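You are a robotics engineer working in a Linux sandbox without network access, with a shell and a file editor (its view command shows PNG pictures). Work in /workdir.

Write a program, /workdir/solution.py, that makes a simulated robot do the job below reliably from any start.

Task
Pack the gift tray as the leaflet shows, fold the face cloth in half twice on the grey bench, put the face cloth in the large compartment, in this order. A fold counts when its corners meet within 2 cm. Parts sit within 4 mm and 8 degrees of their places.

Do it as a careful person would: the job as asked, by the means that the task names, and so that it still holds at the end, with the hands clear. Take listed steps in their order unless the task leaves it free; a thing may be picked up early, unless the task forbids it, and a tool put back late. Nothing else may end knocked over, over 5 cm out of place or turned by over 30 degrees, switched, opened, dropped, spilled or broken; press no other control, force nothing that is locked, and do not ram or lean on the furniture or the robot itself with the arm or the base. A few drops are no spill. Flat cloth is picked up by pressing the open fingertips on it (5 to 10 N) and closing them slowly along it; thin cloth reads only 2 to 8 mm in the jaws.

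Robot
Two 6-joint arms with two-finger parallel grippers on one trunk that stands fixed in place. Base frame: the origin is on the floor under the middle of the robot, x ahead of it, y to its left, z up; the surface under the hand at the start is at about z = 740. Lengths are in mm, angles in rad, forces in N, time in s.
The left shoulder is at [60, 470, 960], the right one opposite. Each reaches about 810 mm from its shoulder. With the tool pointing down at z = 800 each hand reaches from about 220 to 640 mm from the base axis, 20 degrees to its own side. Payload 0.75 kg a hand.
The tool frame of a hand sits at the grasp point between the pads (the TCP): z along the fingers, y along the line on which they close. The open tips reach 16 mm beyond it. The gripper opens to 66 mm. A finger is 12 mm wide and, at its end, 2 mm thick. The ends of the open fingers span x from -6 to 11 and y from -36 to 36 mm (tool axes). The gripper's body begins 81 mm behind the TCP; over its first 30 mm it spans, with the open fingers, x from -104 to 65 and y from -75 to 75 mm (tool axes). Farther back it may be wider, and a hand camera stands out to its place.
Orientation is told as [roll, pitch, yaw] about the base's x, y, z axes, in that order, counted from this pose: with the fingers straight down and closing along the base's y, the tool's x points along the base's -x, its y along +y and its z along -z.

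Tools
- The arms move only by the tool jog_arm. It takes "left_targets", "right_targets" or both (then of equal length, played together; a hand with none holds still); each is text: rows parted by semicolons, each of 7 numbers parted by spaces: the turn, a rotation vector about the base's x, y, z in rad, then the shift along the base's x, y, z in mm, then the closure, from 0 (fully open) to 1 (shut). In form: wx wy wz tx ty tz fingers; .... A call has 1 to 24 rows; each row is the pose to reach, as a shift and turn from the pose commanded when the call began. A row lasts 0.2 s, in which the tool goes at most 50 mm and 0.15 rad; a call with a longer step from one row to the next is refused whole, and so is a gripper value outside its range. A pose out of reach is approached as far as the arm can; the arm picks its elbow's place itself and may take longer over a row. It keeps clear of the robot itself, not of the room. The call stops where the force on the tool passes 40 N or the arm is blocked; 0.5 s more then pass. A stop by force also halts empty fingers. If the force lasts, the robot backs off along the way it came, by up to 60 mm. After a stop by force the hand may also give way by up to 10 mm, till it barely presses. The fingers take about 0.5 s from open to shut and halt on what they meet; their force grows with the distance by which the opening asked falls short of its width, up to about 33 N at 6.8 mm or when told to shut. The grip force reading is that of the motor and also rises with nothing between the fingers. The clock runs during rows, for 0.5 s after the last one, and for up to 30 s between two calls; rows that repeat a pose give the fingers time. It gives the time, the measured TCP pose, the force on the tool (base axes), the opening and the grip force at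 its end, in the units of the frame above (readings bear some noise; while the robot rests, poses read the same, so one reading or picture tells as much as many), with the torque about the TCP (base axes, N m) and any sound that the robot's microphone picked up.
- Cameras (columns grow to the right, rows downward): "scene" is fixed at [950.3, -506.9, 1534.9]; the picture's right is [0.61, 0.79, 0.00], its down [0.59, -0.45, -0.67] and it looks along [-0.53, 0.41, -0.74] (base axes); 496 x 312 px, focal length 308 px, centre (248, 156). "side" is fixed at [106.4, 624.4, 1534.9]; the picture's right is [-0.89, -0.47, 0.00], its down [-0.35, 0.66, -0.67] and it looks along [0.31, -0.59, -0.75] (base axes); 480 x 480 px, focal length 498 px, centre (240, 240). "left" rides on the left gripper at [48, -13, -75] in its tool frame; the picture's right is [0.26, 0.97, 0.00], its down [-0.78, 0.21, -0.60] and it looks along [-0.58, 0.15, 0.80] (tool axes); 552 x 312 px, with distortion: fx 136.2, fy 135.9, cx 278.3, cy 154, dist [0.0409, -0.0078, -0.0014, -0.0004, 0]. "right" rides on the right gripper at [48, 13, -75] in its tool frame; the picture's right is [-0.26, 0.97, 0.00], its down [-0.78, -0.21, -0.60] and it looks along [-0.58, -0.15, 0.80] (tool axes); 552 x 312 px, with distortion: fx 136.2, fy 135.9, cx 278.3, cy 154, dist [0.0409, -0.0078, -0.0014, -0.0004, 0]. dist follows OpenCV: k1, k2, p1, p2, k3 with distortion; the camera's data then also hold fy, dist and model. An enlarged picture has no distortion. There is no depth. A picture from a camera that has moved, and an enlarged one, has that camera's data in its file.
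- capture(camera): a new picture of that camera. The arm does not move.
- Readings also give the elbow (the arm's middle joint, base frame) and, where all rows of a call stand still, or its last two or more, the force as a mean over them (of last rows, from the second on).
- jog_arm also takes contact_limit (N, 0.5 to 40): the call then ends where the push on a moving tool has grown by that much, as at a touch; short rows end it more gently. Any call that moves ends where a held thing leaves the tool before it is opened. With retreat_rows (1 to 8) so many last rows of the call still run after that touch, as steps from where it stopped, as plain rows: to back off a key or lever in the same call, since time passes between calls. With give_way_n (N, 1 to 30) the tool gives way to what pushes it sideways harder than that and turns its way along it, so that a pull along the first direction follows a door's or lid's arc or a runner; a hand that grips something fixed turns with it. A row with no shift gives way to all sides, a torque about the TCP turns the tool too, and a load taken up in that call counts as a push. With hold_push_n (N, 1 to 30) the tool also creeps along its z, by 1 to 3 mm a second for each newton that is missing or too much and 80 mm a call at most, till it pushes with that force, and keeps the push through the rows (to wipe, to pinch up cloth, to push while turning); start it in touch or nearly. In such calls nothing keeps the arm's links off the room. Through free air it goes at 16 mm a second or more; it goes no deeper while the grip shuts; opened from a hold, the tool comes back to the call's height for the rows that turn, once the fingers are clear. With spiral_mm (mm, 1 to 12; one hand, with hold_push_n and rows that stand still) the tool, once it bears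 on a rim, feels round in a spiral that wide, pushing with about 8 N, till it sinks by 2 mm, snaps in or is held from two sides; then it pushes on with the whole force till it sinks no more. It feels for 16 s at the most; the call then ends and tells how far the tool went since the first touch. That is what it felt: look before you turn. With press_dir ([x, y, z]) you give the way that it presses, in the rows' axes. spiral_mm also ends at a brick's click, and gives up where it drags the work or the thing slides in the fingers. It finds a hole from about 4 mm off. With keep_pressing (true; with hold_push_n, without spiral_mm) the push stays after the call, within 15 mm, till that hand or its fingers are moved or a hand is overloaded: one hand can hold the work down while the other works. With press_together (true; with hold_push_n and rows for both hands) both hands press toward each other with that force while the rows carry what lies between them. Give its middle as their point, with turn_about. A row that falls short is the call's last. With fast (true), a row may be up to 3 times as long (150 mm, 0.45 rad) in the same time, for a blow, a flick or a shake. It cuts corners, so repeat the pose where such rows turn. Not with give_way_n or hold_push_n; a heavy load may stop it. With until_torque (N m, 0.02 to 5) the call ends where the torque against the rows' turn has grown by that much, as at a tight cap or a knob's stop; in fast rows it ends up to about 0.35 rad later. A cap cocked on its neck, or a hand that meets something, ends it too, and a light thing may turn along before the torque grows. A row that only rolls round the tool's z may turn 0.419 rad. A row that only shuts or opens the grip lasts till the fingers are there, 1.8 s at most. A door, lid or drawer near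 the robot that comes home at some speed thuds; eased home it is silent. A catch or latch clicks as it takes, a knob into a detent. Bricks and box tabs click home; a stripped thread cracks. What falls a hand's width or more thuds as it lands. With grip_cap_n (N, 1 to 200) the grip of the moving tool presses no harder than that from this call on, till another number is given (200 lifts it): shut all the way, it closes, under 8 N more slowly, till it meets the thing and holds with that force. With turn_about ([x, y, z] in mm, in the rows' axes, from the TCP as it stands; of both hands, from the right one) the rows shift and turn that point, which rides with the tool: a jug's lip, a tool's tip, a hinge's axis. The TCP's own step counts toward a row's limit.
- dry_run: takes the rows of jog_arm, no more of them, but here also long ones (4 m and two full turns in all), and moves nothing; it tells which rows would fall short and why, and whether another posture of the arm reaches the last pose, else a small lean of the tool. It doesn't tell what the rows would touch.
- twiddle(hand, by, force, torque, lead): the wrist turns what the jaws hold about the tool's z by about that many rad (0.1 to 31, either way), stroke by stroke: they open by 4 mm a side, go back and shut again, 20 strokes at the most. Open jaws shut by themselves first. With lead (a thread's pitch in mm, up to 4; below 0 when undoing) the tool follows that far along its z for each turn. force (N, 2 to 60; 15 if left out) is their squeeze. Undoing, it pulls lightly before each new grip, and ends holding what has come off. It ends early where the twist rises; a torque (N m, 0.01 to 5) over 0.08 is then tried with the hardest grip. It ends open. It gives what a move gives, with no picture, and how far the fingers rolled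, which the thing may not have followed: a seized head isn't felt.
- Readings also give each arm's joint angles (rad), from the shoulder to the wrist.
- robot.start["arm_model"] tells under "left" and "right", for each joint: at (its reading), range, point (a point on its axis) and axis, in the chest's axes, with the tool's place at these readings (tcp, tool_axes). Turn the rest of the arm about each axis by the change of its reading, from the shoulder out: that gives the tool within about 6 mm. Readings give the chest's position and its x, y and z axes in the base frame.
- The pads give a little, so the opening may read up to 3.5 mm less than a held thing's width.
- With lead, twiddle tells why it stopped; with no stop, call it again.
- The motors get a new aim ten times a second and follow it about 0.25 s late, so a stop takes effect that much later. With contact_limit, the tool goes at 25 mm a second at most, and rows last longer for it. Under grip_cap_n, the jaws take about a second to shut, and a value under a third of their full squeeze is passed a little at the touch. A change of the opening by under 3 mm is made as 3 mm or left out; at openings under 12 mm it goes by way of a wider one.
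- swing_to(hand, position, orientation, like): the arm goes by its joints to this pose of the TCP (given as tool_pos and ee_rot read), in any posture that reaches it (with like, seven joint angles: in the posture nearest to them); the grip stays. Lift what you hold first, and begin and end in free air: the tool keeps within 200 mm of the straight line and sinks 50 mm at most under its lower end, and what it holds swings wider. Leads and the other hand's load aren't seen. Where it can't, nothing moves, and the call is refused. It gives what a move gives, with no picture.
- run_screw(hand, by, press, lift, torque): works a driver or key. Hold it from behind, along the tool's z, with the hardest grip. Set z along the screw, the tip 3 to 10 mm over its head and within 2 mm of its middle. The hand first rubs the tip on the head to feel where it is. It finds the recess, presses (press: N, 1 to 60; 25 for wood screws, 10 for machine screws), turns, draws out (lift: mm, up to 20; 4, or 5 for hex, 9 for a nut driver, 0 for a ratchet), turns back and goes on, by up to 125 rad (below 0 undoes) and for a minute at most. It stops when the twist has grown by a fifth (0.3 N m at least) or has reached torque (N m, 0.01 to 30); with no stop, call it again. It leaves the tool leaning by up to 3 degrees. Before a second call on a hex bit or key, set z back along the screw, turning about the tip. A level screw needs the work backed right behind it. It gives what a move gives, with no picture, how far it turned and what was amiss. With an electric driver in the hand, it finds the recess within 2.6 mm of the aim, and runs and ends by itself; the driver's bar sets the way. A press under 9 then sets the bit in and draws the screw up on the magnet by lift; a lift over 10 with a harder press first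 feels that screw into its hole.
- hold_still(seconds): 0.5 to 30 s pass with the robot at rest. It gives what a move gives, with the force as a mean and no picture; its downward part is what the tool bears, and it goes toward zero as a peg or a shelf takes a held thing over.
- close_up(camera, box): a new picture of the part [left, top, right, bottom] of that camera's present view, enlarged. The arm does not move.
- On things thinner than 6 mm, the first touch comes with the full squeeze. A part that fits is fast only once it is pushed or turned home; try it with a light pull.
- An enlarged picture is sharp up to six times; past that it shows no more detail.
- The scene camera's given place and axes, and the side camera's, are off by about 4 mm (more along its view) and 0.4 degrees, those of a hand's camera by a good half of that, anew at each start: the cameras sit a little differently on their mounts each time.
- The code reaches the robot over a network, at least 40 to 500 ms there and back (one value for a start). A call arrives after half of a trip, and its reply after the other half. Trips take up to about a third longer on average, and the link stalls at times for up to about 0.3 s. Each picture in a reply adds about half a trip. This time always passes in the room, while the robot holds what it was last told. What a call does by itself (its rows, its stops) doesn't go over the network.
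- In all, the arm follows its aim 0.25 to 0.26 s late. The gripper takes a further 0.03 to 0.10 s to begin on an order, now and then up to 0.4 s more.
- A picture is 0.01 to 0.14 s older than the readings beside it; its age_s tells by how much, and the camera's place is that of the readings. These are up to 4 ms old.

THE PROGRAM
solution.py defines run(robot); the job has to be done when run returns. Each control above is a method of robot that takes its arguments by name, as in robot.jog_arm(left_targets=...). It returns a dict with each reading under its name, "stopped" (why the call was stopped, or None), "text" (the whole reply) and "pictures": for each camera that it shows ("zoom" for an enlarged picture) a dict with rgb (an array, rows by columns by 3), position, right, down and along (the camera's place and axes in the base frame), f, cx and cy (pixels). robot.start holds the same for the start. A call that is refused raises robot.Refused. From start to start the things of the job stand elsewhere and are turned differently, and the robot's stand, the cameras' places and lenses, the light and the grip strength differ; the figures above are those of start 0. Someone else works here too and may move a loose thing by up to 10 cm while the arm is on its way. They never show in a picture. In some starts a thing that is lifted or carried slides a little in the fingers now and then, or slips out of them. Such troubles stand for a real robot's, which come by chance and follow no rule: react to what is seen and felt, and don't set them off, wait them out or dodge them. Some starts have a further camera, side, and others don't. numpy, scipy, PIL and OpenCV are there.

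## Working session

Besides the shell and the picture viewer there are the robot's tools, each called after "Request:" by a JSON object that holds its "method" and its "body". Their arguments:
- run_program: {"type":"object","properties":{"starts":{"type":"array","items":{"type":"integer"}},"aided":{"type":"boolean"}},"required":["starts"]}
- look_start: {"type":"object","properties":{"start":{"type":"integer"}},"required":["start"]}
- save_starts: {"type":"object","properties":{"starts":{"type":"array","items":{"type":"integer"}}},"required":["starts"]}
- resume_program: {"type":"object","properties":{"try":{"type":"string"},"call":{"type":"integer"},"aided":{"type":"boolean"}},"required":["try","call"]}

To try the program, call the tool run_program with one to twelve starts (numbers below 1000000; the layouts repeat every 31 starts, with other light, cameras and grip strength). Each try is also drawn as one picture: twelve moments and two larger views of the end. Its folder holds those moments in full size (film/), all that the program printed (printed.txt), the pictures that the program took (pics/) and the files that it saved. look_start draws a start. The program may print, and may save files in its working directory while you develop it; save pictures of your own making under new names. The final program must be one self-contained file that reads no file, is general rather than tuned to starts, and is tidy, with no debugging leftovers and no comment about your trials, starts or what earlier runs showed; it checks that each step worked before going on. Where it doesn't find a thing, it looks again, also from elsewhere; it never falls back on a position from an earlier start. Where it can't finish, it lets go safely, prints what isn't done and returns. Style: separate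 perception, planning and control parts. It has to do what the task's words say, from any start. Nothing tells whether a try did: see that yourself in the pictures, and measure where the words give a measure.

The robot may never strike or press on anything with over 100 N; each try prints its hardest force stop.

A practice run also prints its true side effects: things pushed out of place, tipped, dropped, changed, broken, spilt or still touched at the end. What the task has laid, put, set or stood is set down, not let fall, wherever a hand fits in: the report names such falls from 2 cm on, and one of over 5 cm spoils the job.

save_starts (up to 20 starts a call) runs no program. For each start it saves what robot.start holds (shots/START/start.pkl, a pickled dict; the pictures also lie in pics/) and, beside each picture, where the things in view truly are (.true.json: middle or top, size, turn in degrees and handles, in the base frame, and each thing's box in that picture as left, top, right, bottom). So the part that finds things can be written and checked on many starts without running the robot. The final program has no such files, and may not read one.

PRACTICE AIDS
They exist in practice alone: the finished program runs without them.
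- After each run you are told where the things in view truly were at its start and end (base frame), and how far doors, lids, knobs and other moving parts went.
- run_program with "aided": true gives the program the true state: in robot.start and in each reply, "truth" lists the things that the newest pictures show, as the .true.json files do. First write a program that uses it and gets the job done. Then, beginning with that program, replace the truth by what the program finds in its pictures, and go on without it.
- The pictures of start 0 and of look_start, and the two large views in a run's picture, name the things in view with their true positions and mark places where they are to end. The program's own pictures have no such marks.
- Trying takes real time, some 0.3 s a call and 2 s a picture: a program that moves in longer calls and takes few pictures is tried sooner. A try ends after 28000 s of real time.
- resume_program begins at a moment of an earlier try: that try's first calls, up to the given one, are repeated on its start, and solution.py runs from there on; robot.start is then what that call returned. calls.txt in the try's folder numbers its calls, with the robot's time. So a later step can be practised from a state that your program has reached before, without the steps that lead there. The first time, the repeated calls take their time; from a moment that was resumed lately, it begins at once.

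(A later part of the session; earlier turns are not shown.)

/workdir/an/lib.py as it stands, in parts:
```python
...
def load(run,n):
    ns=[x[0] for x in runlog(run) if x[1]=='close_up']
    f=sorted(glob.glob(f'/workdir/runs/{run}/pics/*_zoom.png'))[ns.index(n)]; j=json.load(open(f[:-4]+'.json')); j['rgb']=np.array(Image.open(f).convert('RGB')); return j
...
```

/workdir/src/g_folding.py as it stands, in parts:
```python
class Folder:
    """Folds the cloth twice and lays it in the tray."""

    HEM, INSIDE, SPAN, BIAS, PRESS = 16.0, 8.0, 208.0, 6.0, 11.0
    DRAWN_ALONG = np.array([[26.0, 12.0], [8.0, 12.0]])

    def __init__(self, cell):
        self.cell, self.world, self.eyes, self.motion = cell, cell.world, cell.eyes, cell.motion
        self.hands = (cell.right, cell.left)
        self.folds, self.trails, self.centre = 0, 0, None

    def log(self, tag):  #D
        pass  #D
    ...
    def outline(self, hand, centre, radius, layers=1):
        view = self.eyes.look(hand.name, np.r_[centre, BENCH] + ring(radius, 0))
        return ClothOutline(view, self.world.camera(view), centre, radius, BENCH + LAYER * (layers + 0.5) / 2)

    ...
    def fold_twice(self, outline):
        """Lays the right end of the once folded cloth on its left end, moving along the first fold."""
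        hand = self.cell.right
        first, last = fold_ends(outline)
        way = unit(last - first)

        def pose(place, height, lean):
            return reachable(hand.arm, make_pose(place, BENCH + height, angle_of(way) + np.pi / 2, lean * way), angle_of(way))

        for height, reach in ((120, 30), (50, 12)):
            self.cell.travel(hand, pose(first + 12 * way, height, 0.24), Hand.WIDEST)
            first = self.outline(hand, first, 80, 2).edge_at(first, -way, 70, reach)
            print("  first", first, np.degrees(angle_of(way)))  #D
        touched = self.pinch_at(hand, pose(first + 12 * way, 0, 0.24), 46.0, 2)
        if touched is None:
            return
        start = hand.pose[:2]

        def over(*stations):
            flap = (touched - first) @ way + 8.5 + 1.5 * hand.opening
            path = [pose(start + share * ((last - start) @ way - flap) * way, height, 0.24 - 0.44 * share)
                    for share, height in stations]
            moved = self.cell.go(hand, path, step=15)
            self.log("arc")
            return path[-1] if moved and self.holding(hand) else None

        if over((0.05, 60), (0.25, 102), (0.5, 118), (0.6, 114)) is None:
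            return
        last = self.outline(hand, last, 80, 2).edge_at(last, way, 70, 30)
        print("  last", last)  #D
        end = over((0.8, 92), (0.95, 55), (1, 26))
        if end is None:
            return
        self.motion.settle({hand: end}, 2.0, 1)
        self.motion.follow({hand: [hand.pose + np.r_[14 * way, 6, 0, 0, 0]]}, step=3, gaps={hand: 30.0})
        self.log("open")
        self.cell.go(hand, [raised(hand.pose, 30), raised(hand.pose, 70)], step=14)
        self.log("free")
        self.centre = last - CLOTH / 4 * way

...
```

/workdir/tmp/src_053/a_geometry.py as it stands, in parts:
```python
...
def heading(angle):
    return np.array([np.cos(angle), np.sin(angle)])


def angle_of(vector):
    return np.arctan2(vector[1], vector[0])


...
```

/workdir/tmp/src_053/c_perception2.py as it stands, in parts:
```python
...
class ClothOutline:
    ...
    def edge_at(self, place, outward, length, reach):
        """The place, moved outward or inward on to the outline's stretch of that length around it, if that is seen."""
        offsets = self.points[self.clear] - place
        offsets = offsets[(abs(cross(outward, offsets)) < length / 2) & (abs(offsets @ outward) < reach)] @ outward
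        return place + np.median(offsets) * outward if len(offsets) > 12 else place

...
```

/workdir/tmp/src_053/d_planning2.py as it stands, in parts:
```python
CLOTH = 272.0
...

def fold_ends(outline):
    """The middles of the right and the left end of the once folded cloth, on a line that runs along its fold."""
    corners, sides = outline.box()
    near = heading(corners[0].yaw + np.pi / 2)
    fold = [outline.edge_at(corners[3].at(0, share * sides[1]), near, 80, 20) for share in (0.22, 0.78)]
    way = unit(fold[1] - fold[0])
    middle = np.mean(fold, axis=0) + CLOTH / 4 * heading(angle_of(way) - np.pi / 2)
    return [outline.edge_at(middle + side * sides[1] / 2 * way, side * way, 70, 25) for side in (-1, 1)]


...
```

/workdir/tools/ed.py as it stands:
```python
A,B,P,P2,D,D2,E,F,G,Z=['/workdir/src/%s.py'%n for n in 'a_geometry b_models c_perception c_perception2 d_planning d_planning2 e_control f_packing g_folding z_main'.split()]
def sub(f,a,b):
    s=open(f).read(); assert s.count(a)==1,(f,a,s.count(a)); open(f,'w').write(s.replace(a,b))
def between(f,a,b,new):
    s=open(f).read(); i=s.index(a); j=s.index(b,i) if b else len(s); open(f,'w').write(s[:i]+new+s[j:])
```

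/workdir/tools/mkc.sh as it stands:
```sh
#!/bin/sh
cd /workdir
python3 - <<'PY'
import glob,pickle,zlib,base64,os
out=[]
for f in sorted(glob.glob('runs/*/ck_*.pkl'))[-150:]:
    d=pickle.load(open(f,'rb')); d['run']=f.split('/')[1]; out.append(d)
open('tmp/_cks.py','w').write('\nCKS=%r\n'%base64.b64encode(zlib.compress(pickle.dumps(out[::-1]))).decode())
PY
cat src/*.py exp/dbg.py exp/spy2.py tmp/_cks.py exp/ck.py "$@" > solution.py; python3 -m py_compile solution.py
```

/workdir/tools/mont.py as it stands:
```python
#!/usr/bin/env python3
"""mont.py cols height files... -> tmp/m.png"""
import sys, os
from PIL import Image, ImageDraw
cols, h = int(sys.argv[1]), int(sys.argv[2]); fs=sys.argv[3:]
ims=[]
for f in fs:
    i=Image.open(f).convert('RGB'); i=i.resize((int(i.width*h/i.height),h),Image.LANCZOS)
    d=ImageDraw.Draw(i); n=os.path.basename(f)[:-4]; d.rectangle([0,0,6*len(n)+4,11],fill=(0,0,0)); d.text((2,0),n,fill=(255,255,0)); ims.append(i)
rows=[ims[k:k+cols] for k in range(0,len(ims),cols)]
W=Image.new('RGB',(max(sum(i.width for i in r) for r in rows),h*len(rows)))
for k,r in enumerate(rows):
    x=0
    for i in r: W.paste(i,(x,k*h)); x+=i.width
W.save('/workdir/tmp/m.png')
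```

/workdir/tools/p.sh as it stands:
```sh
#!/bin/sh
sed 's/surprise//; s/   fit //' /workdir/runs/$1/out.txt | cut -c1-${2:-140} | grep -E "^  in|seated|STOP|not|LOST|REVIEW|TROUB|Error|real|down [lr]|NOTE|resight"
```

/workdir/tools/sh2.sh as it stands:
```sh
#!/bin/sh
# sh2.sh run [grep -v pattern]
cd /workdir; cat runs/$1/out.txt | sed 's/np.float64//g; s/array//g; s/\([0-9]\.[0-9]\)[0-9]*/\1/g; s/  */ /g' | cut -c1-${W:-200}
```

```bash
cd /workdir && grep -H "CHECKPOINT" runs/054*/out.txt | grep "once\|hem" | cut -c6-80; sed -n '329,333p' runs/054_start47/calls.txt | cut -c1-150; python3 an/st2.py STATE2 0 054_start47 054_start49 054_start51 054_start36 054_start50 054_start42 2>&1 | tail -3; cat an/st2.py
```

```text
054_start32/out.txt:CHECKPOINT hem own call 335 t 520.8
054_start32/out.txt:CHECKPOINT once own call 349 t 548.6
054_start34/out.txt:CHECKPOINT hem own call 371 t 592.8
054_start34/out.txt:CHECKPOINT once own call 385 t 622.8
054_start35/out.txt:CHECKPOINT hem own call 360 t 488.3
054_start35/out.txt:CHECKPOINT once own call 374 t 508.6
054_start36/out.txt:CHECKPOINT hem own call 325 t 423.5
054_start36/out.txt:CHECKPOINT once own call 339 t 443.8
054_start38/out.txt:CHECKPOINT hem own call 517 t 699.6
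054_start38/out.txt:CHECKPOINT once own call 531 t 729.5
054_start42/out.txt:CHECKPOINT hem own call 409 t 577.1
054_start42/out.txt:CHECKPOINT once own call 423 t 599.6
054_start47/out.txt:CHECKPOINT hem own call 317 t 443.0
054_start47/out.txt:CHECKPOINT once own call 331 t 464.1
054_start49/out.txt:CHECKPOINT hem own call 378 t 556.8
054_start49/out.txt:CHECKPOINT once own call 392 t 580.3
054_start50/out.txt:CHECKPOINT hem own call 318 t 407.6
054_start50/out.txt:CHECKPOINT once own call 332 t 428.3
054_start51/out.txt:CHECKPOINT hem own call 344 t 487.7
054_start51/out.txt:CHECKPOINT once own call 358 t 509.9
054_start61/out.txt:CHECKPOINT hem own call 339 t 470.4
054_start61/out.txt:CHECKPOINT once own call 363 t 516.5
329 461.1 s jog_arm
330 463.0 s jog_arm
331 464.1 s hold_still
332 467.7 s jog_arm
333 471.1 s jog_arm
import sys,glob,pickle,re,numpy as np
from PIL import Image,ImageDraw
exec(''.join(open(f).read() for f in sorted(glob.glob('src/[abc]_*.py'))))
tag,which=sys.argv[1],int(sys.argv[2]); ims=[]
for run in sys.argv[3:]:
    ns=[int(m) for m in re.findall(r'^%s +n(\d+)'%tag,open('runs/%s/out.txt'%run).read(),re.M)]
    if not ns: continue
    f=[f for f in sorted(glob.glob('runs/%s/v*.pkl'%run)) if int(f.split('/v')[1][:3])<=ns[which]][-1]
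    rgb,cam,fo,ce,tr=pickle.load(open(f,'rb')); C=np.array([x for x in tr if x['name']=='face cloth'][0]['own_corners'])
    v=View.__new__(View); v.focal,v.centre=fo,ce
    mid=C.mean(0)[:2]+([-62,-62] if tag=='STATE2' else [-62,0]); R=105 if tag=='STATE2' else 170; plan=Plan(mid-R,mid+R,2*R/350)
    im=np.nan_to_num(plan.drawn(v,cam,rgb,BENCH+18))[:350,:350]; im=np.ascontiguousarray((255*(im/255).clip(0,1)**.9).astype(np.uint8))
    for p,c in zip(C,((255,0,0),(0,255,0),(0,0,255),(255,255,0))): cv2.circle(im,tuple(int(a) for a in (p[:2]-plan.low)/plan.cell),2,c,-1)
    i=Image.fromarray(im.transpose(1,0,2)[::-1,::-1].copy()); ImageDraw.Draw(i).text((4,335),run,fill=(0,0,0)); ims.append(i)
M=Image.new('RGB',(350*4,350*((len(ims)+3)//4)))
for k,i in enumerate(ims): M.paste(i,(350*(k%4),350*(k//4)))
M.save('tmp/m.png')
```

```bash
cd /workdir && tools/p.sh 054_start40 200 | head -30; W=200 tools/sh2.sh 054_start40 | grep -v "^ fit\|^ line" | tail -70
```

```text
LOST soap dish [559.56 -32.35 834.91   0.82   0.3    0.28] 60.4
LOST soap dish [591.41 -36.04 840.9    0.78   0.39   0.35] 60.2
LOST soap dish [ 302.7   248.05 1033.65    0.      0.17    0.02] 66.0
LOST soap dish [ 297.49  246.84 1031.39   -0.01    0.16    0.01] 66.0
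NOTE 112 right hand out of reach, approached as far as the arm can: row 8 (row 8: joint 2 at its end (1 is at the shoulder); short by 10.0 mm and 0.052 rad)
LOST soap dish [ 305.59  246.65 1029.47   -0.      0.17    0.02] 66.0
TROUBLE the soap dish is out of reach
real 450 sim 265
 cloth beside 81 2354
down n24 t40 [[516, 13, 743], [414, -31, 743], [496, -185, 743], [597, 5, 744]] 0.3 792.0 | r [471.4 -30.1 756.5] o40.0 Fz6
down n25 t40 [[516, 13, 743], [414, -31, 743], [496, -185, 743], [597, 5, 744]] 0.3 791.0 | r [470.9 -29.8 755.4] o40.0 Fz6
down n26 t42 [[516, 13, 743], [414, -31, 743], [496, -185, 743], [597, 5, 744]] 0.3 791.0 | r [471.2 -29.5 755.4] o40.0 Fz6
down n27 t43 [[516, 13, 743], [414, -31, 743], [496, -185, 743], [597, 5, 744]] 0.3 791.0 | r [472.9 -29.1 753.4] o40.1 Fz8
pinched n29 t51 [[522, 15, 743], [417, -33, 743], [505, -173, 743], [602, 3, 745]] 0.3 794.0 | r [473. -29.3 751. ] o8.1 Fz9
dragged n30 t53 [[547, 20, 743], [450, -89, 760], [496, -150, 743], [636, 2, 744]] 0.3 802.0 | r [557.4 -29.2 777.3] o7.9 Fz2
open n31 t55 [[547, 22, 743], [449, -89, 757], [497, -150, 743], [637, 2, 744]] 0.3 796.0 | r [560.8 -28.5 780.9] o60.4 Fz2
free n32 t57 [[547, 22, 743], [449, -89, 757], [497, -150, 743], [637, 2, 744]] 0.3 796.0 | r [559.6 -32.3 834.9] o60.4 Fz-4
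LOST soap dish [559.5 -32.3 834.9 0.8 0.3 0.2] 60.4
 cloth beside 43 1752
down n44 t76 [[547, 22, 743], [448, -89, 756], [497, -150, 743], [637, 2, 744]] 0.3 787.0 | r [499.6 -38. 758.9] o40.0 Fz2
down n45 t77 [[547, 22, 743], [448, -90, 756], [497, -150, 743], [637, 2, 744]] 0.3 785.0 | r [500.5 -38.7 754.1] o40.0 Fz4
down n46 t78 [[546, 23, 743], [448, -90, 757], [496, -150, 743], [637, 2, 744]] 0.3 784.0 | r [501.5 -35.8 751.7] o40.0 Fz3
pinched n48 t86 [[545, 30, 743], [448, -93, 758], [497, -150, 743], [637, 2, 744]] 0.4 783.0 | r [501.7 -36.7 748.1] o4.7 Fz7
dragged n49 t88 [[546, 76, 743], [521, -81, 743], [540, -131, 743], [696, 0, 744]] 0.3 801.0 | r [592.9 -33.2 784.9] o4.2 Fz1
open n50 t100 [[546, 77, 743], [521, -86, 744], [543, -135, 743], [697, 0, 744]] 0.3 797.0 | r [594.8 -32.8 782.4] o60.2 Fz1
free n51 t101 [[546, 77, 743], [520, -85, 745], [543, -136, 743], [697, 0, 744]] 0.3 799.0 | r [591.4 -36. 840.9] o60.2 Fz-3
LOST soap dish [591.4 -36.0 840.9 0.7 0.3 0.3] 60.2
 cloth beside 301 3914
down n64 t124 [[548, 78, 743], [519, -85, 744], [543, -137, 743], [699, -2, 744]] 0.3 786.0 | r [584.5 -3.8 755.5] o40.0 Fz4
down n65 t125 [[551, 80, 743], [519, -85, 744], [543, -137, 743], [701, -2, 744]] 0.3 787.0 | r [583.6 -2.5 752.6] o40.0 Fz6
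down n66 t126 [[552, 81, 743], [519, -85, 744], [543, -137, 743], [701, -3, 744]] 0.3 787.0 | r [584.6 -2. 752.1] o40.0 Fz8
down n67 t127 [[552, 81, 743], [519, -85, 744], [543, -137, 743], [701, -3, 744]] 0.3 787.0 | r [583.7 -2.1 751.5] o40.0 Fz9
pinched n69 t133 [[552, 65, 743], [518, -85, 744], [543, -138, 743], [701, -3, 744]] 0.3 795.0 | r [583.5 -2.2 749. ] o0.0 Fz8
open n70 t136 [[562, 96, 743], [520, -89, 744], [544, -139, 743], [702, -3, 744]] 0.4 798.0 | r [583.7 -2.2 750.1] o60.0 Fz1
free n71 t138 [[560, 94, 743], [520, -89, 744], [544, -139, 743], [702, -3, 744]] 0.4 798.0 | r [584.9 -2.6 808.1] o60.0 Fz-5
LOST soap dish [ 302.7 248.0 1033.6 0. 0.1 0.0] 66.0
 cloth beside 284 4205
down n85 t164 [[560, 94, 743], [520, -89, 744], [544, -139, 743], [702, -3, 744]] 0.4 798.0 | r [580.7 -2.6 756.2] o39.9 Fz3
down n86 t165 [[560, 94, 743], [520, -89, 744], [544, -139, 743], [702, -3, 744]] 0.4 797.0 | r [581.7 -2. 753.7] o39.9 Fz4
down n87 t166 [[560, 94, 743], [520, -89, 744], [544, -139, 743], [702, -3, 744]] 0.4 797.0 | r [583. -1.1 750.9] o39.9 Fz5
down n88 t168 [[561, 95, 743], [520, -89, 744], [544, -139, 743], [702, -3, 744]] 0.4 797.0 | r [583.9 0.4 749.3] o39.8 Fz6
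pinched n90 t177 [[560, 84, 743], [519, -89, 744], [544, -139, 743], [702, -3, 744]] 0.3 797.0 | r [583.8 0.1 746.9] o0.0 Fz6
open n91 t190 [[573, 81, 743], [520, -90, 743], [543, -140, 743], [711, -12, 744]] 0.3 798.0 | r [583.1 0.8 746.9] o60.4 Fz0
free n92 t192 [[573, 81, 743], [520, -90, 743], [543, -140, 743], [711, -11, 744]] 0.4 798.0 | r [581.3 -1.5 808.6] o60.4 Fz-4
LOST soap dish [ 297.4 246.8 1031.3 -0.0 0.1 0.0] 66.0
 cloth beside 79 3524
down n106 t218 [[573, 81, 743], [520, -90, 743], [543, -140, 743], [711, -12, 744]] 0.4 786.0 | r [593.2 -28.1 754.4] o40.4 Fz5
down n107 t219 [[573, 81, 743], [520, -91, 743], [543, -140, 743], [711, -12, 744]] 0.4 787.0 | r [595.5 -27.5 753.2] o40.4 Fz4
down n108 t220 [[573, 81, 743], [520, -91, 743], [543, -140, 743], [711, -12, 744]] 0.4 785.0 | r [595.3 -27.7 749.2] o40.4 Fz7
down n109 t221 [[573, 81, 743], [520, -91, 743], [543, -140, 743], [711, -12, 744]] 0.4 786.0 | r [594.9 -27.4 749.8] o40.4 Fz8
pinched n111 t230 [[574, 82, 743], [520, -91, 744], [543, -140, 743], [711, -11, 744]] 0.4 788.0 | r [596.6 -30.1 747.2] o3.0 Fz6
NOTE 112 right hand out of reach, approached as far as the arm can: row 8 (row 8: joint 2 at its end (1 is at the shoulder); short by 10.0 mm and 0.0 rad)
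dragged n113 t234 [[632, 37, 743], [580, -68, 743], [575, -117, 743], [716, -13, 743]] 0.2 820.0 | r [672.8 -31.8 788.1] o3.0 Fz-5
open n114 t236 [[630, 44, 743], [580, -71, 743], [575, -117, 743], [716, -13, 743]] 0.3 814.0 | r [672.3 -33.1 788. ] o60.0 Fz-6
free n115 t238 [[630, 45, 743], [579, -70, 743], [575, -117, 743], [716, -13, 743]] 0.3 815.0 | r [677.1 -30.2 860.4] o60.0 Fz-4
LOST soap dish [ 305.5 246.6 1029.4 -0. 0.1 0.0] 66.0
 cloth beside 361 3735
TROUBLE the soap dish is out of reach
END n131 t265 [[630, 45, 743], [579, -70, 743], [575, -117, 743], [716, -13, 743]] 0.3 815.0
real 450 sim 265
```

View /workdir/tmp/m.png

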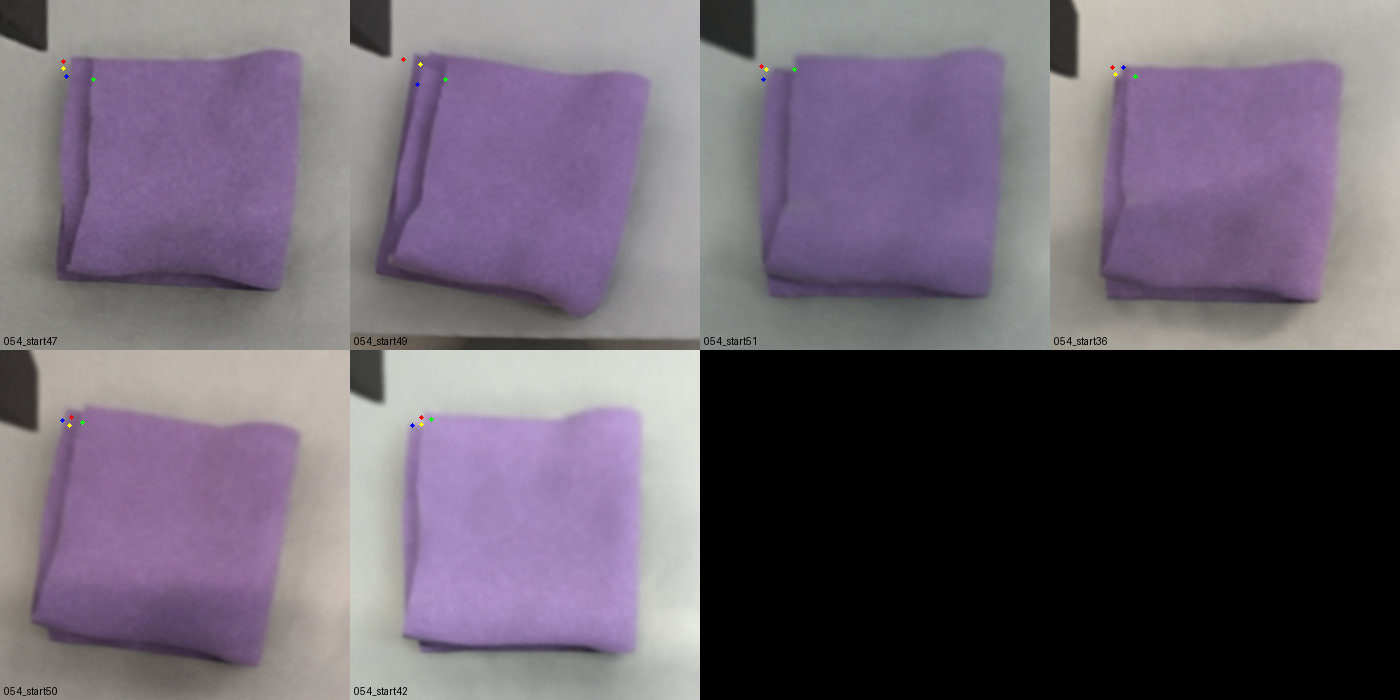

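View /workdir/runs/054_start40/film.png

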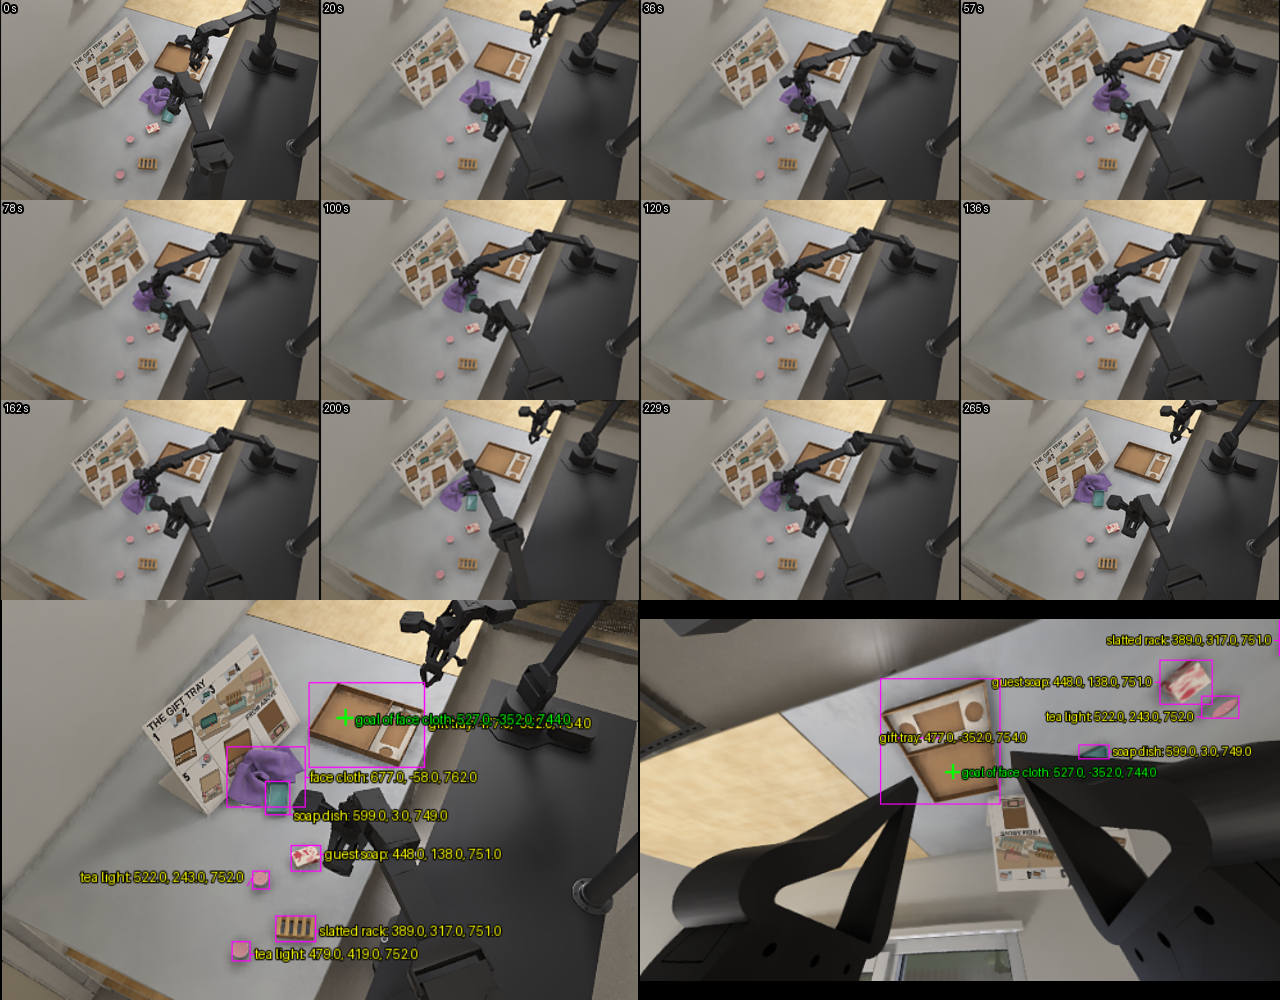

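```bash
cd /workdir && ls runs/054_start40/pics | grep -v json | head -40 | tr '\n' ' '; python3 - <<'EOF'
import pickle
log=pickle.load(open('/workdir/runs/054_start40/log.pkl','rb')); last=None
for n,name,k,r in log:
    d=[x for x in r.get('truth') or [] if x['name']=='soap dish']
    if d:
        s=str({a:b for a,b in d[0].items() if a not in('name','box','boxes','size')})
        if s!=last: print(n,s[:200])
        last=s
EOF
```

```text
000_left.png 000_right.png 000_scene.png 000_side.png 001_zoom.png 002_zoom.png 005_zoom.png 008_zoom.png 010_zoom.png 013_zoom.png 017_zoom.png 019_zoom.png 022_zoom.png 023_zoom.png 025_zoom.png 044_zoom.png 047_zoom.png 048_zoom.png 050_zoom.png 069_zoom.png 071_zoom.png 072_zoom.png 075_zoom.png 095_zoom.png 097_zoom.png 098_zoom.png 101_zoom.png 121_zoom.png 123_zoom.png 124_zoom.png 126_zoom.png 147_zoom.png 149_zoom.png 150_zoom.png 152_zoom.png 156_zoom.png 158_zoom.png 1 {'centre': [407.0, 22.0, 749.0], 'yaw': -84.0, 'tilt': 0, 'foot_top_z': [740.0, 758.0]}
24 {'centre': [406.0, 22.0, 749.0], 'yaw': -84.0, 'tilt': 0, 'foot_top_z': [740.0, 758.0]}
25 {'centre': [406.0, 22.0, 749.0], 'yaw': -85.0, 'tilt': 0, 'foot_top_z': [740.0, 758.0]}
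28 {'centre': [408.0, 19.0, 749.0], 'yaw': -85.0, 'tilt': 0, 'foot_top_z': [740.0, 758.0]}
30 {'centre': [429.0, 12.0, 749.0], 'yaw': -75.0, 'tilt': 0, 'foot_top_z': [740.0, 758.0]}
31 {'centre': [430.0, 12.0, 749.0], 'yaw': -74.0, 'tilt': 0, 'foot_top_z': [740.0, 758.0]}
47 {'centre': [430.0, 12.0, 749.0], 'yaw': -75.0, 'tilt': 0, 'foot_top_z': [740.0, 758.0]}
49 {'centre': [523.0, -5.0, 753.0], 'yaw': -68.0, 'tilt': 4, 'foot_top_z': [740.0, 766.0]}
50 {'centre': [523.0, -5.0, 749.0], 'yaw': -69.0, 'tilt': 0, 'foot_top_z': [740.0, 758.0]}
71 {'centre': [523.0, -5.0, 749.0], 'yaw': -68.0, 'tilt': 0, 'foot_top_z': [740.0, 758.0]}
112 {'centre': [601.0, 2.0, 749.0], 'yaw': -68.0, 'tilt': 0, 'foot_top_z': [740.0, 758.0]}
131 {'centre': [599.0, 3.0, 749.0], 'yaw': -68.0, 'tilt': 0, 'foot_top_z': [740.0, 758.0]}
```

```bash
cd /workdir && python3 tools/mont.py 3 330 runs/054_start40/pics/{019,022,023,025,047,048,050,072,075}_zoom.png
```

```text
(no output)
```

View /workdir/tmp/m.png

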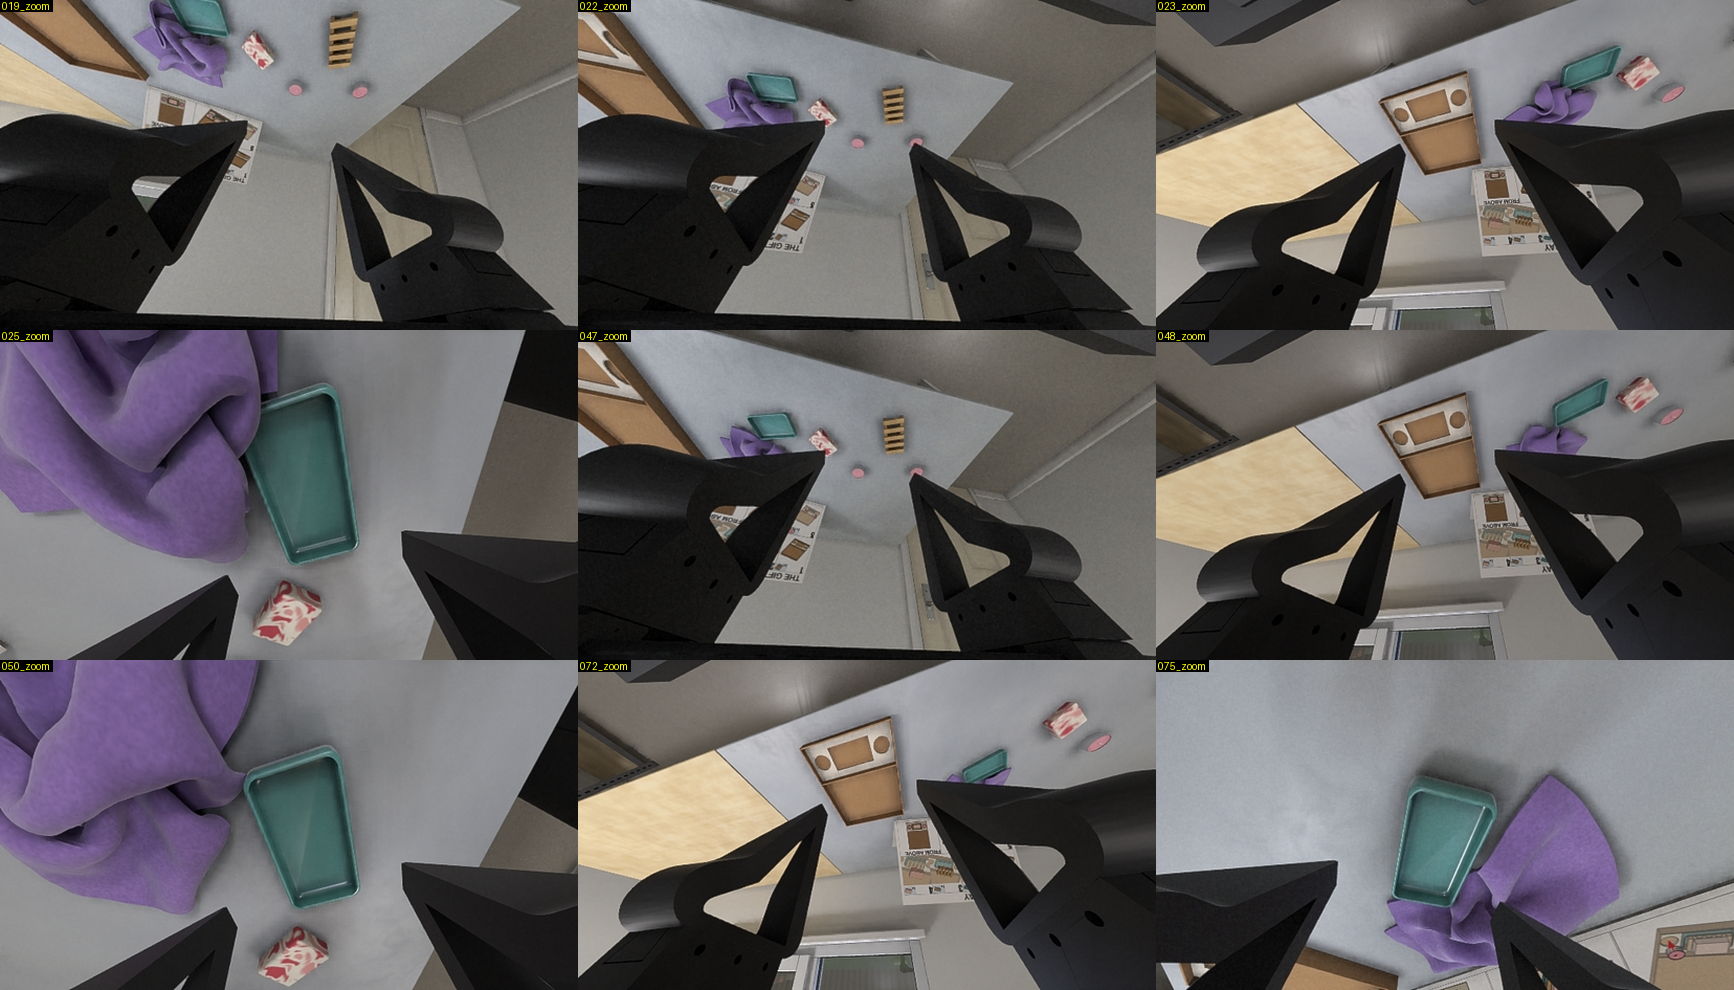

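```bash
cd /workdir && PYTHONPATH=tools python3 - <<'EOF'
from ed import *
sub(D2,'''def fold_ends(outline):
    """The middles of the right and the left end of the once folded cloth, on a line that runs along its fold."""''','''def fold_ends(outline, across):
    """The places on the right and the left end of the once folded cloth that lie so far from its fold."""''')
sub(D2,"CLOTH / 4 * heading(angle_of(way) - np.pi / 2)\n    return [outline.edge_at(middle + side * sides[1] / 2 * way, side * way, 70, 25)","across * heading(angle_of(way) - np.pi / 2)\n    return [outline.edge_at(middle + side * sides[1] / 2 * way, side * way, 50, 25)")
sub(G,"first, last = fold_ends(outline)","first, last = fold_ends(outline, self.ACROSS)")
sub(G,"edge_at(first, -way, 70, reach)","edge_at(first, -way, 50, reach)")
sub(G,"edge_at(last, way, 70, 30)","edge_at(last, way, 50, 30)")
sub(G,"    DRAWN_ALONG =","    ACROSS, FLAP = 108.0, 4.0\n    DRAWN_ALONG =")
sub(G,"(touched - first) @ way + 8.5 + 1.5","(touched - first) @ way + self.FLAP + 1.5")
sub(G,"self.centre = last - CLOTH / 4 * way","self.centre = last - CLOTH / 4 * way + (self.ACROSS - CLOTH / 4) * heading(angle_of(way) + np.pi / 2)")
EOF
tools/mkc.sh exp/g1.py
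```

```text
(no output)
```

Request:
{"method": "resume_program", "body": {"try": "054_start47", "call": 331, "aided": true}}

```text
start 47: the program ran to its end; ended at 542 s after 45 calls; force stops 0; side effects: none; picture: runs/055_start47/film.png
truly, at the start (base frame, mm): soap dish middle [515.0, 110.0, 749.0], turned -140.0 degrees; slatted rack middle [444.0, 419.0, 751.0], turned -107.0 degrees; guest soap middle [424.0, 260.0, 751.0], turned -41.0 degrees; tea light middle [318.0, 69.0, 752.0], turned -60.0 degrees; tea light middle [341.0, 145.0, 752.0], turned 164.0 degrees; face cloth middle [519.0, -56.0, 761.0], its own corners [[530.0, 21.0, 747.0], [461.0, -53.0, 743.0], [518.0, -198.0, 743.0], [595.0, 15.0, 744.0]], 35% lying open; grey bench top [632.0, -52.0, 740.0], turned -90.0 degrees; large compartment top [477.0, -352.0, 744.0], turned -90.0 degrees; gift tray middle [427.0, -352.0, 754.0], turned -90.0 degrees
truly, at the end (base frame, mm): soap dish middle [333.0, -353.0, 753.0], turned -90.0 degrees; slatted rack middle [333.0, -353.0, 759.0], turned 90.0 degrees; guest soap middle [333.0, -354.0, 782.0], turned -90.0 degrees; tea light middle [333.0, -273.0, 756.0], turned -31.0 degrees; tea light middle [332.0, -433.0, 756.0], turned 133.0 degrees; face cloth middle [480.0, -359.0, 760.0], its own corners [[549.0, -293.0, 748.0], [542.0, -302.0, 770.0], [536.0, -285.0, 762.0], [546.0, -294.0, 756.0]], 26% lying open; grey bench top [632.0, -52.0, 740.0], turned -90.0 degrees; large compartment top [477.0, -352.0, 744.0], turned -90.0 degrees; gift tray middle [427.0, -352.0, 754.0], turned -90.0 degrees
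```

Request:
{"method": "resume_program", "body": {"try": "054_start51", "call": 358, "aided": true}}

```text
start 51: the program ran to its end; ended at 594 s after 44 calls; force stops 0; side effects: none; picture: runs/056_start51/film.png
truly, at the start (base frame, mm): soap dish middle [435.0, 368.0, 749.0], turned -65.0 degrees; slatted rack middle [316.0, 386.0, 751.0], turned 32.0 degrees; guest soap middle [438.0, 120.0, 751.0], turned -105.0 degrees; tea light middle [308.0, 168.0, 752.0], turned 154.0 degrees; tea light middle [447.0, 236.0, 752.0], turned 174.0 degrees; face cloth middle [401.0, -76.0, 761.0], its own corners [[419.0, -1.0, 747.0], [347.0, -74.0, 743.0], [394.0, -218.0, 743.0], [488.0, -10.0, 745.0]], 33% lying open; grey bench top [632.0, -102.0, 740.0], turned -90.0 degrees; large compartment top [477.0, -402.0, 744.0], turned -90.0 degrees; gift tray middle [427.0, -402.0, 754.0], turned -90.0 degrees
truly, at the end (base frame, mm): soap dish middle [333.0, -405.0, 753.0], turned -90.0 degrees; slatted rack middle [333.0, -405.0, 759.0], turned -90.0 degrees; guest soap middle [334.0, -406.0, 782.0], turned -90.0 degrees; tea light middle [335.0, -484.0, 756.0], turned -26.0 degrees; tea light middle [334.0, -325.0, 756.0], turned 144.0 degrees; face cloth middle [474.0, -406.0, 759.0], its own corners [[533.0, -332.0, 748.0], [524.0, -333.0, 769.0], [512.0, -322.0, 765.0], [529.0, -333.0, 757.0]], 25% lying open; grey bench top [632.0, -102.0, 740.0], turned -90.0 degrees; large compartment top [478.0, -403.0, 744.0], turned -90.0 degrees; gift tray middle [428.0, -403.0, 754.0], turned -90.0 degrees
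```

```bash
cd /workdir; python3 an/tab.py '05[5-9]*'
```

```text
055_start47  f1 L  -4,  0 R  -4, 13 | pin dy  -8  -5  -5 off  13 o 6.8  4.2 |  -3, -1 -13, 11  -9, -5 S17 |  -3, -1 -13,  8  -7, -9 S18
056_start51  f1 L  -3, -5 R -10,  7 | pin dy -11  -9  -1 off  15 o 6.9  6.2 |  -2, -3 -16, 17  -7,  5 S24 |  -4, -1 -21, 10  -9, -1 S23
```

```bash
cd /workdir && for r in 055_start47 056_start51; do W=170 tools/sh2.sh $r | grep -v "^ fit\|^CHECK\|^ pose\|^seated\|^ box" | sed 's/| [lr] \[ *\(29[0-9]\|30[0-9]\)[^|]*//g' ; done; python3 an/st2.py STATE2 0 055_start47 056_start51; cp tmp/m.png tmp/m1.png; ls runs/055_start47 runs/055_start47/film | tr '\n' ' '
```

```text
RESUMED 054_start47 once 464.1 464.1
STATE1 n4 t473 [[438, 91, 744], [421, -181, 744], [417, -168, 765], [434, 91, 753]] 0.5 765.0 | r [359.7 -50.3 989.3] o65.7 Fz-6
 first [ 396.4 -184.4] 85.7
 first [ 396.4 -184.4] 85.7
down n13 t481 [[438, 91, 744], [421, -181, 744], [416, -172, 754], [434, 91, 753]] 0.5 759.0 | r [ 399.4 -174.3 746.2] o46.0 Fz12
pinched n15 t490 [[442, 83, 744], [413, -186, 753], [411, -173, 761], [438, 82, 753]] 0.5 761.0 | r [ 399.9 -174. 744. ] o6.8 Fz8
arc n16 t494 [[442, 81, 744], [422, -43, 865], [419, -31, 869], [438, 80, 753]] 0.3 869.0 | r [409.1 -33.7 852.4] o4.2 Fz-1
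 last [416.0 82.1]
arc n18 t497 [442, 82, 744] rel [[-4, -1, 10], [-13, -30, 33], [-17, -23, 39]] 0.2 785.0 SPREAD 33 | r [416.2 60.4 764.4] o4.2 Fz3
open n19 t498 [441, 83, 744] rel [[-3, -1, 9], [-9, -8, 30], [-12, 3, 32]] 0.2 784.0 SPREAD 12 | r [417.9 72.4 769.3] o30.4 Fz2
free n20 t500 [441, 83, 744] rel [[-3, -1, 9], [-13, 11, 23], [-9, -5, 26]] 0.2 785.0 SPREAD 17 | r [416.1 70.6 819.9] o30.4 Fz-2
NOTE 21 right hand out of reach, approached as far as the arm can: row 2 (row 2: the arm is stretched; short by 20.0 mm and 0.0 rad)
STATE2 n26 t510 [441, 83, 744] rel [[-3, -1, 9], [-13, 11, 23], [-9, -5, 26]] 0.2 785.0 SPREAD 17 | r [341.2 -6.5 992.1] o63.5 Fz5
hover n29 t514 [441, 83, 744] rel [[-3, -1, 9], [-13, 11, 23], [-9, -5, 26]] 0.2 785.0 SPREAD 17 | r [376.3 -46.9 767.6] o57.4 Fz4
under n30 t517 [441, 83, 744] rel [[-3, -1, 9], [-13, 12, 20], [-9, -5, 26]] 0.2 785.0 SPREAD 18 | r [380.3 -18.5 761.8] o57.4 Fz9
scooped n32 t521 [439, 90, 744] rel [[-3, -1, 8], [-12, 10, 23], [-9, -5, 25]] 0.2 786.0 SPREAD 16 | r [377.9 -6.3 755. ] o11.8 Fz9
stow n34 t527 [531, -55, 744] rel [[-4, -1, 9], [-15, 10, 19], [-10, -6, 25]] 0.2 797.0 SPREAD 18 | r [ 476.6 -156.5 769.2] o11.4 Fz-
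stow n35 t529 [546, -195, 743] rel [[-4, 0, 6], [-14, 11, 19], [-9, -3, 30]] 0.2 832.0 SPREAD 18 | r [ 482.3 -282.1 804.3] o11.4 Fz-5
stow n36 t531 [549, -292, 748] rel [[-4, -1, 10], [-13, 7, 19], [-9, -8, 25]] 0.2 801.0 SPREAD 16 | r [ 481.7 -388.4 773.5] o11.4 Fz3
free n38 t535 [549, -293, 748] rel [[-3, -1, 8], [-13, 8, 14], [-7, -9, 22]] 0.2 816.0 SPREAD 18 | r [ 481.1 -410. 858. ] o31.9 Fz-5
STATE2 n42 t539 [549, -293, 748] rel [[-3, -1, 8], [-13, 8, 14], [-7, -9, 22]] 0.2 816.0 SPREAD 18 | r [ 468.4 -353.4 988.3] o65.7 Fz
ALL DONE
END n45 t542 [549, -293, 748] rel [[-3, -1, 8], [-13, 8, 14], [-7, -9, 22]] 0.2 816.0 SPREAD 18 
real 203 sim 542
RESUMED 054_start51 once 509.9 509.9
STATE1 n4 t519 [[426, 95, 744], [430, -177, 743], [420, -170, 757], [423, 90, 757]] 0.5 760.0 | r [350.2 -47.8 990.7] o65.9 Fz-5
 first [ 392.8 -182.9] 89.4
 first [ 392.8 -182.9] 89.4
down n12 t528 [[426, 95, 744], [429, -177, 743], [420, -171, 754], [423, 90, 757]] 0.5 760.0 | r [ 395.3 -171. 746.1] o46.6 Fz11
down n13 t528 [[426, 95, 744], [430, -177, 743], [420, -170, 755], [423, 90, 757]] 0.5 760.0 | r [ 395.1 -170.9 746.1] o46.7 Fz20
STOP 14 stopped in row 4 (right hand): the held thing left the tool; the commanded pose is now the measured one
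pinched n15 t532 [[430, 84, 744], [419, -186, 755], [418, -171, 770], [428, 80, 757]] 0.5 770.0 | r [ 395.7 -169.2 744.7] o6.9 Fz4
arc n16 t536 [[431, 81, 744], [417, -44, 865], [418, -30, 873], [429, 77, 757]] 0.3 874.0 | r [394.4 -34. 849.2] o6.2 Fz-1
 last [395.2 80.0]
arc n18 t539 [431, 84, 744] rel [[-2, -4, 12], [-10, -38, 37], [-10, -28, 45]] 0.2 792.0 SPREAD 39 | r [396.8 56.1 765.3] o6.4 Fz2
open n19 t541 [431, 84, 744] rel [[-3, -4, 13], [-11, -1, 43], [-11, -19, 46]] 0.2 793.0 SPREAD 22 | r [396.7 66.4 769. ] o29.8 Fz-0
free n20 t543 [431, 84, 744] rel [[-2, -3, 9], [-16, 17, 26], [-7, 5, 28]] 0.2 789.0 SPREAD 24 | r [397.3 67.8 840.1] o29.8 Fz0
STATE2 n25 t554 [431, 84, 744] rel [[-2, -3, 9], [-16, 17, 26], [-7, 5, 28]] 0.2 789.0 SPREAD 24 | r [319.5 -13.9 978. ] o63.7 Fz-4
hover n28 t559 [431, 84, 744] rel [[-2, -3, 9], [-16, 17, 26], [-7, 5, 28]] 0.2 789.0 SPREAD 24 | r [367.9 -42.4 767.6] o57.6 Fz5
under n29 t562 [431, 84, 744] rel [[-2, -2, 8], [-17, 20, 19], [-6, 6, 24]] 0.2 788.0 SPREAD 27 | r [368. -16.2 764.9] o57.6 Fz6
scooped n31 t565 [428, 93, 744] rel [[-2, -3, 9], [-7, 3, 26], [-16, 15, 28]] 0.2 790.0 SPREAD 23 | r [370.7 -3.6 757.3] o12.2 Fz8
stow n33 t572 [510, -103, 744] rel [[-2, -3, 7], [-21, 13, 19], [-8, 2, 21]] 0.2 797.0 SPREAD 25 | r [ 469.5 -206.8 772.7] o11.4 Fz-5
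stow n34 t574 [530, -241, 743] rel [[-4, -1, 8], [-19, 13, 21], [-9, 2, 25]] 0.2 829.0 SPREAD 23 | r [ 474.8 -336.2 805.7] o11.4 Fz-5
stow n35 t576 [532, -332, 748] rel [[-3, -2, 10], [-19, 7, 23], [-10, -3, 25]] 0.2 794.0 SPREAD 20 | r [ 473.9 -438.3 770.5] o11.4 Fz3
free n37 t586 [533, -332, 748] rel [[-4, -1, 9], [-21, 10, 17], [-9, -1, 21]] 0.2 791.0 SPREAD 23 | r [ 472.1 -462. 856.8] o32.3 Fz-5
STATE2 n41 t590 [533, -332, 748] rel [[-4, -1, 9], [-21, 10, 17], [-9, -1, 21]] 0.2 791.0 SPREAD 23 | r [ 458.6 -402.2 988.7] o65.9 F
ALL DONE
END n44 t594 [533, -332, 748] rel [[-4, -1, 9], [-21, 10, 17], [-9, -1, 21]] 0.2 791.0 SPREAD 23 
real 185 sim 594
runs/055_start47: calls.txt f040_001.jpg film film.png fits.pkl log.pkl o004_right.jpg o007_right.jpg o009_right.jpg o017_right.jpg o026_right.jpg o042_right.jpg out.txt pics printed.txt solution.py v004_right.pkl v007_right.pkl v009_right.pkl v017_right.pkl v026_right.pkl v042_right.pkl z005_STATE1.png z027_STATE2.png z043_STATE2.png z044_end.png  runs/055_start47/film: 00_0s.png 01_28s.png 02_58s.png 03_85s.png 04_108s.png 05_140s.png 06_177s.png 07_219s.png 08_274s.png 09_341s.png 10_441s.png 11_542s.png 
```

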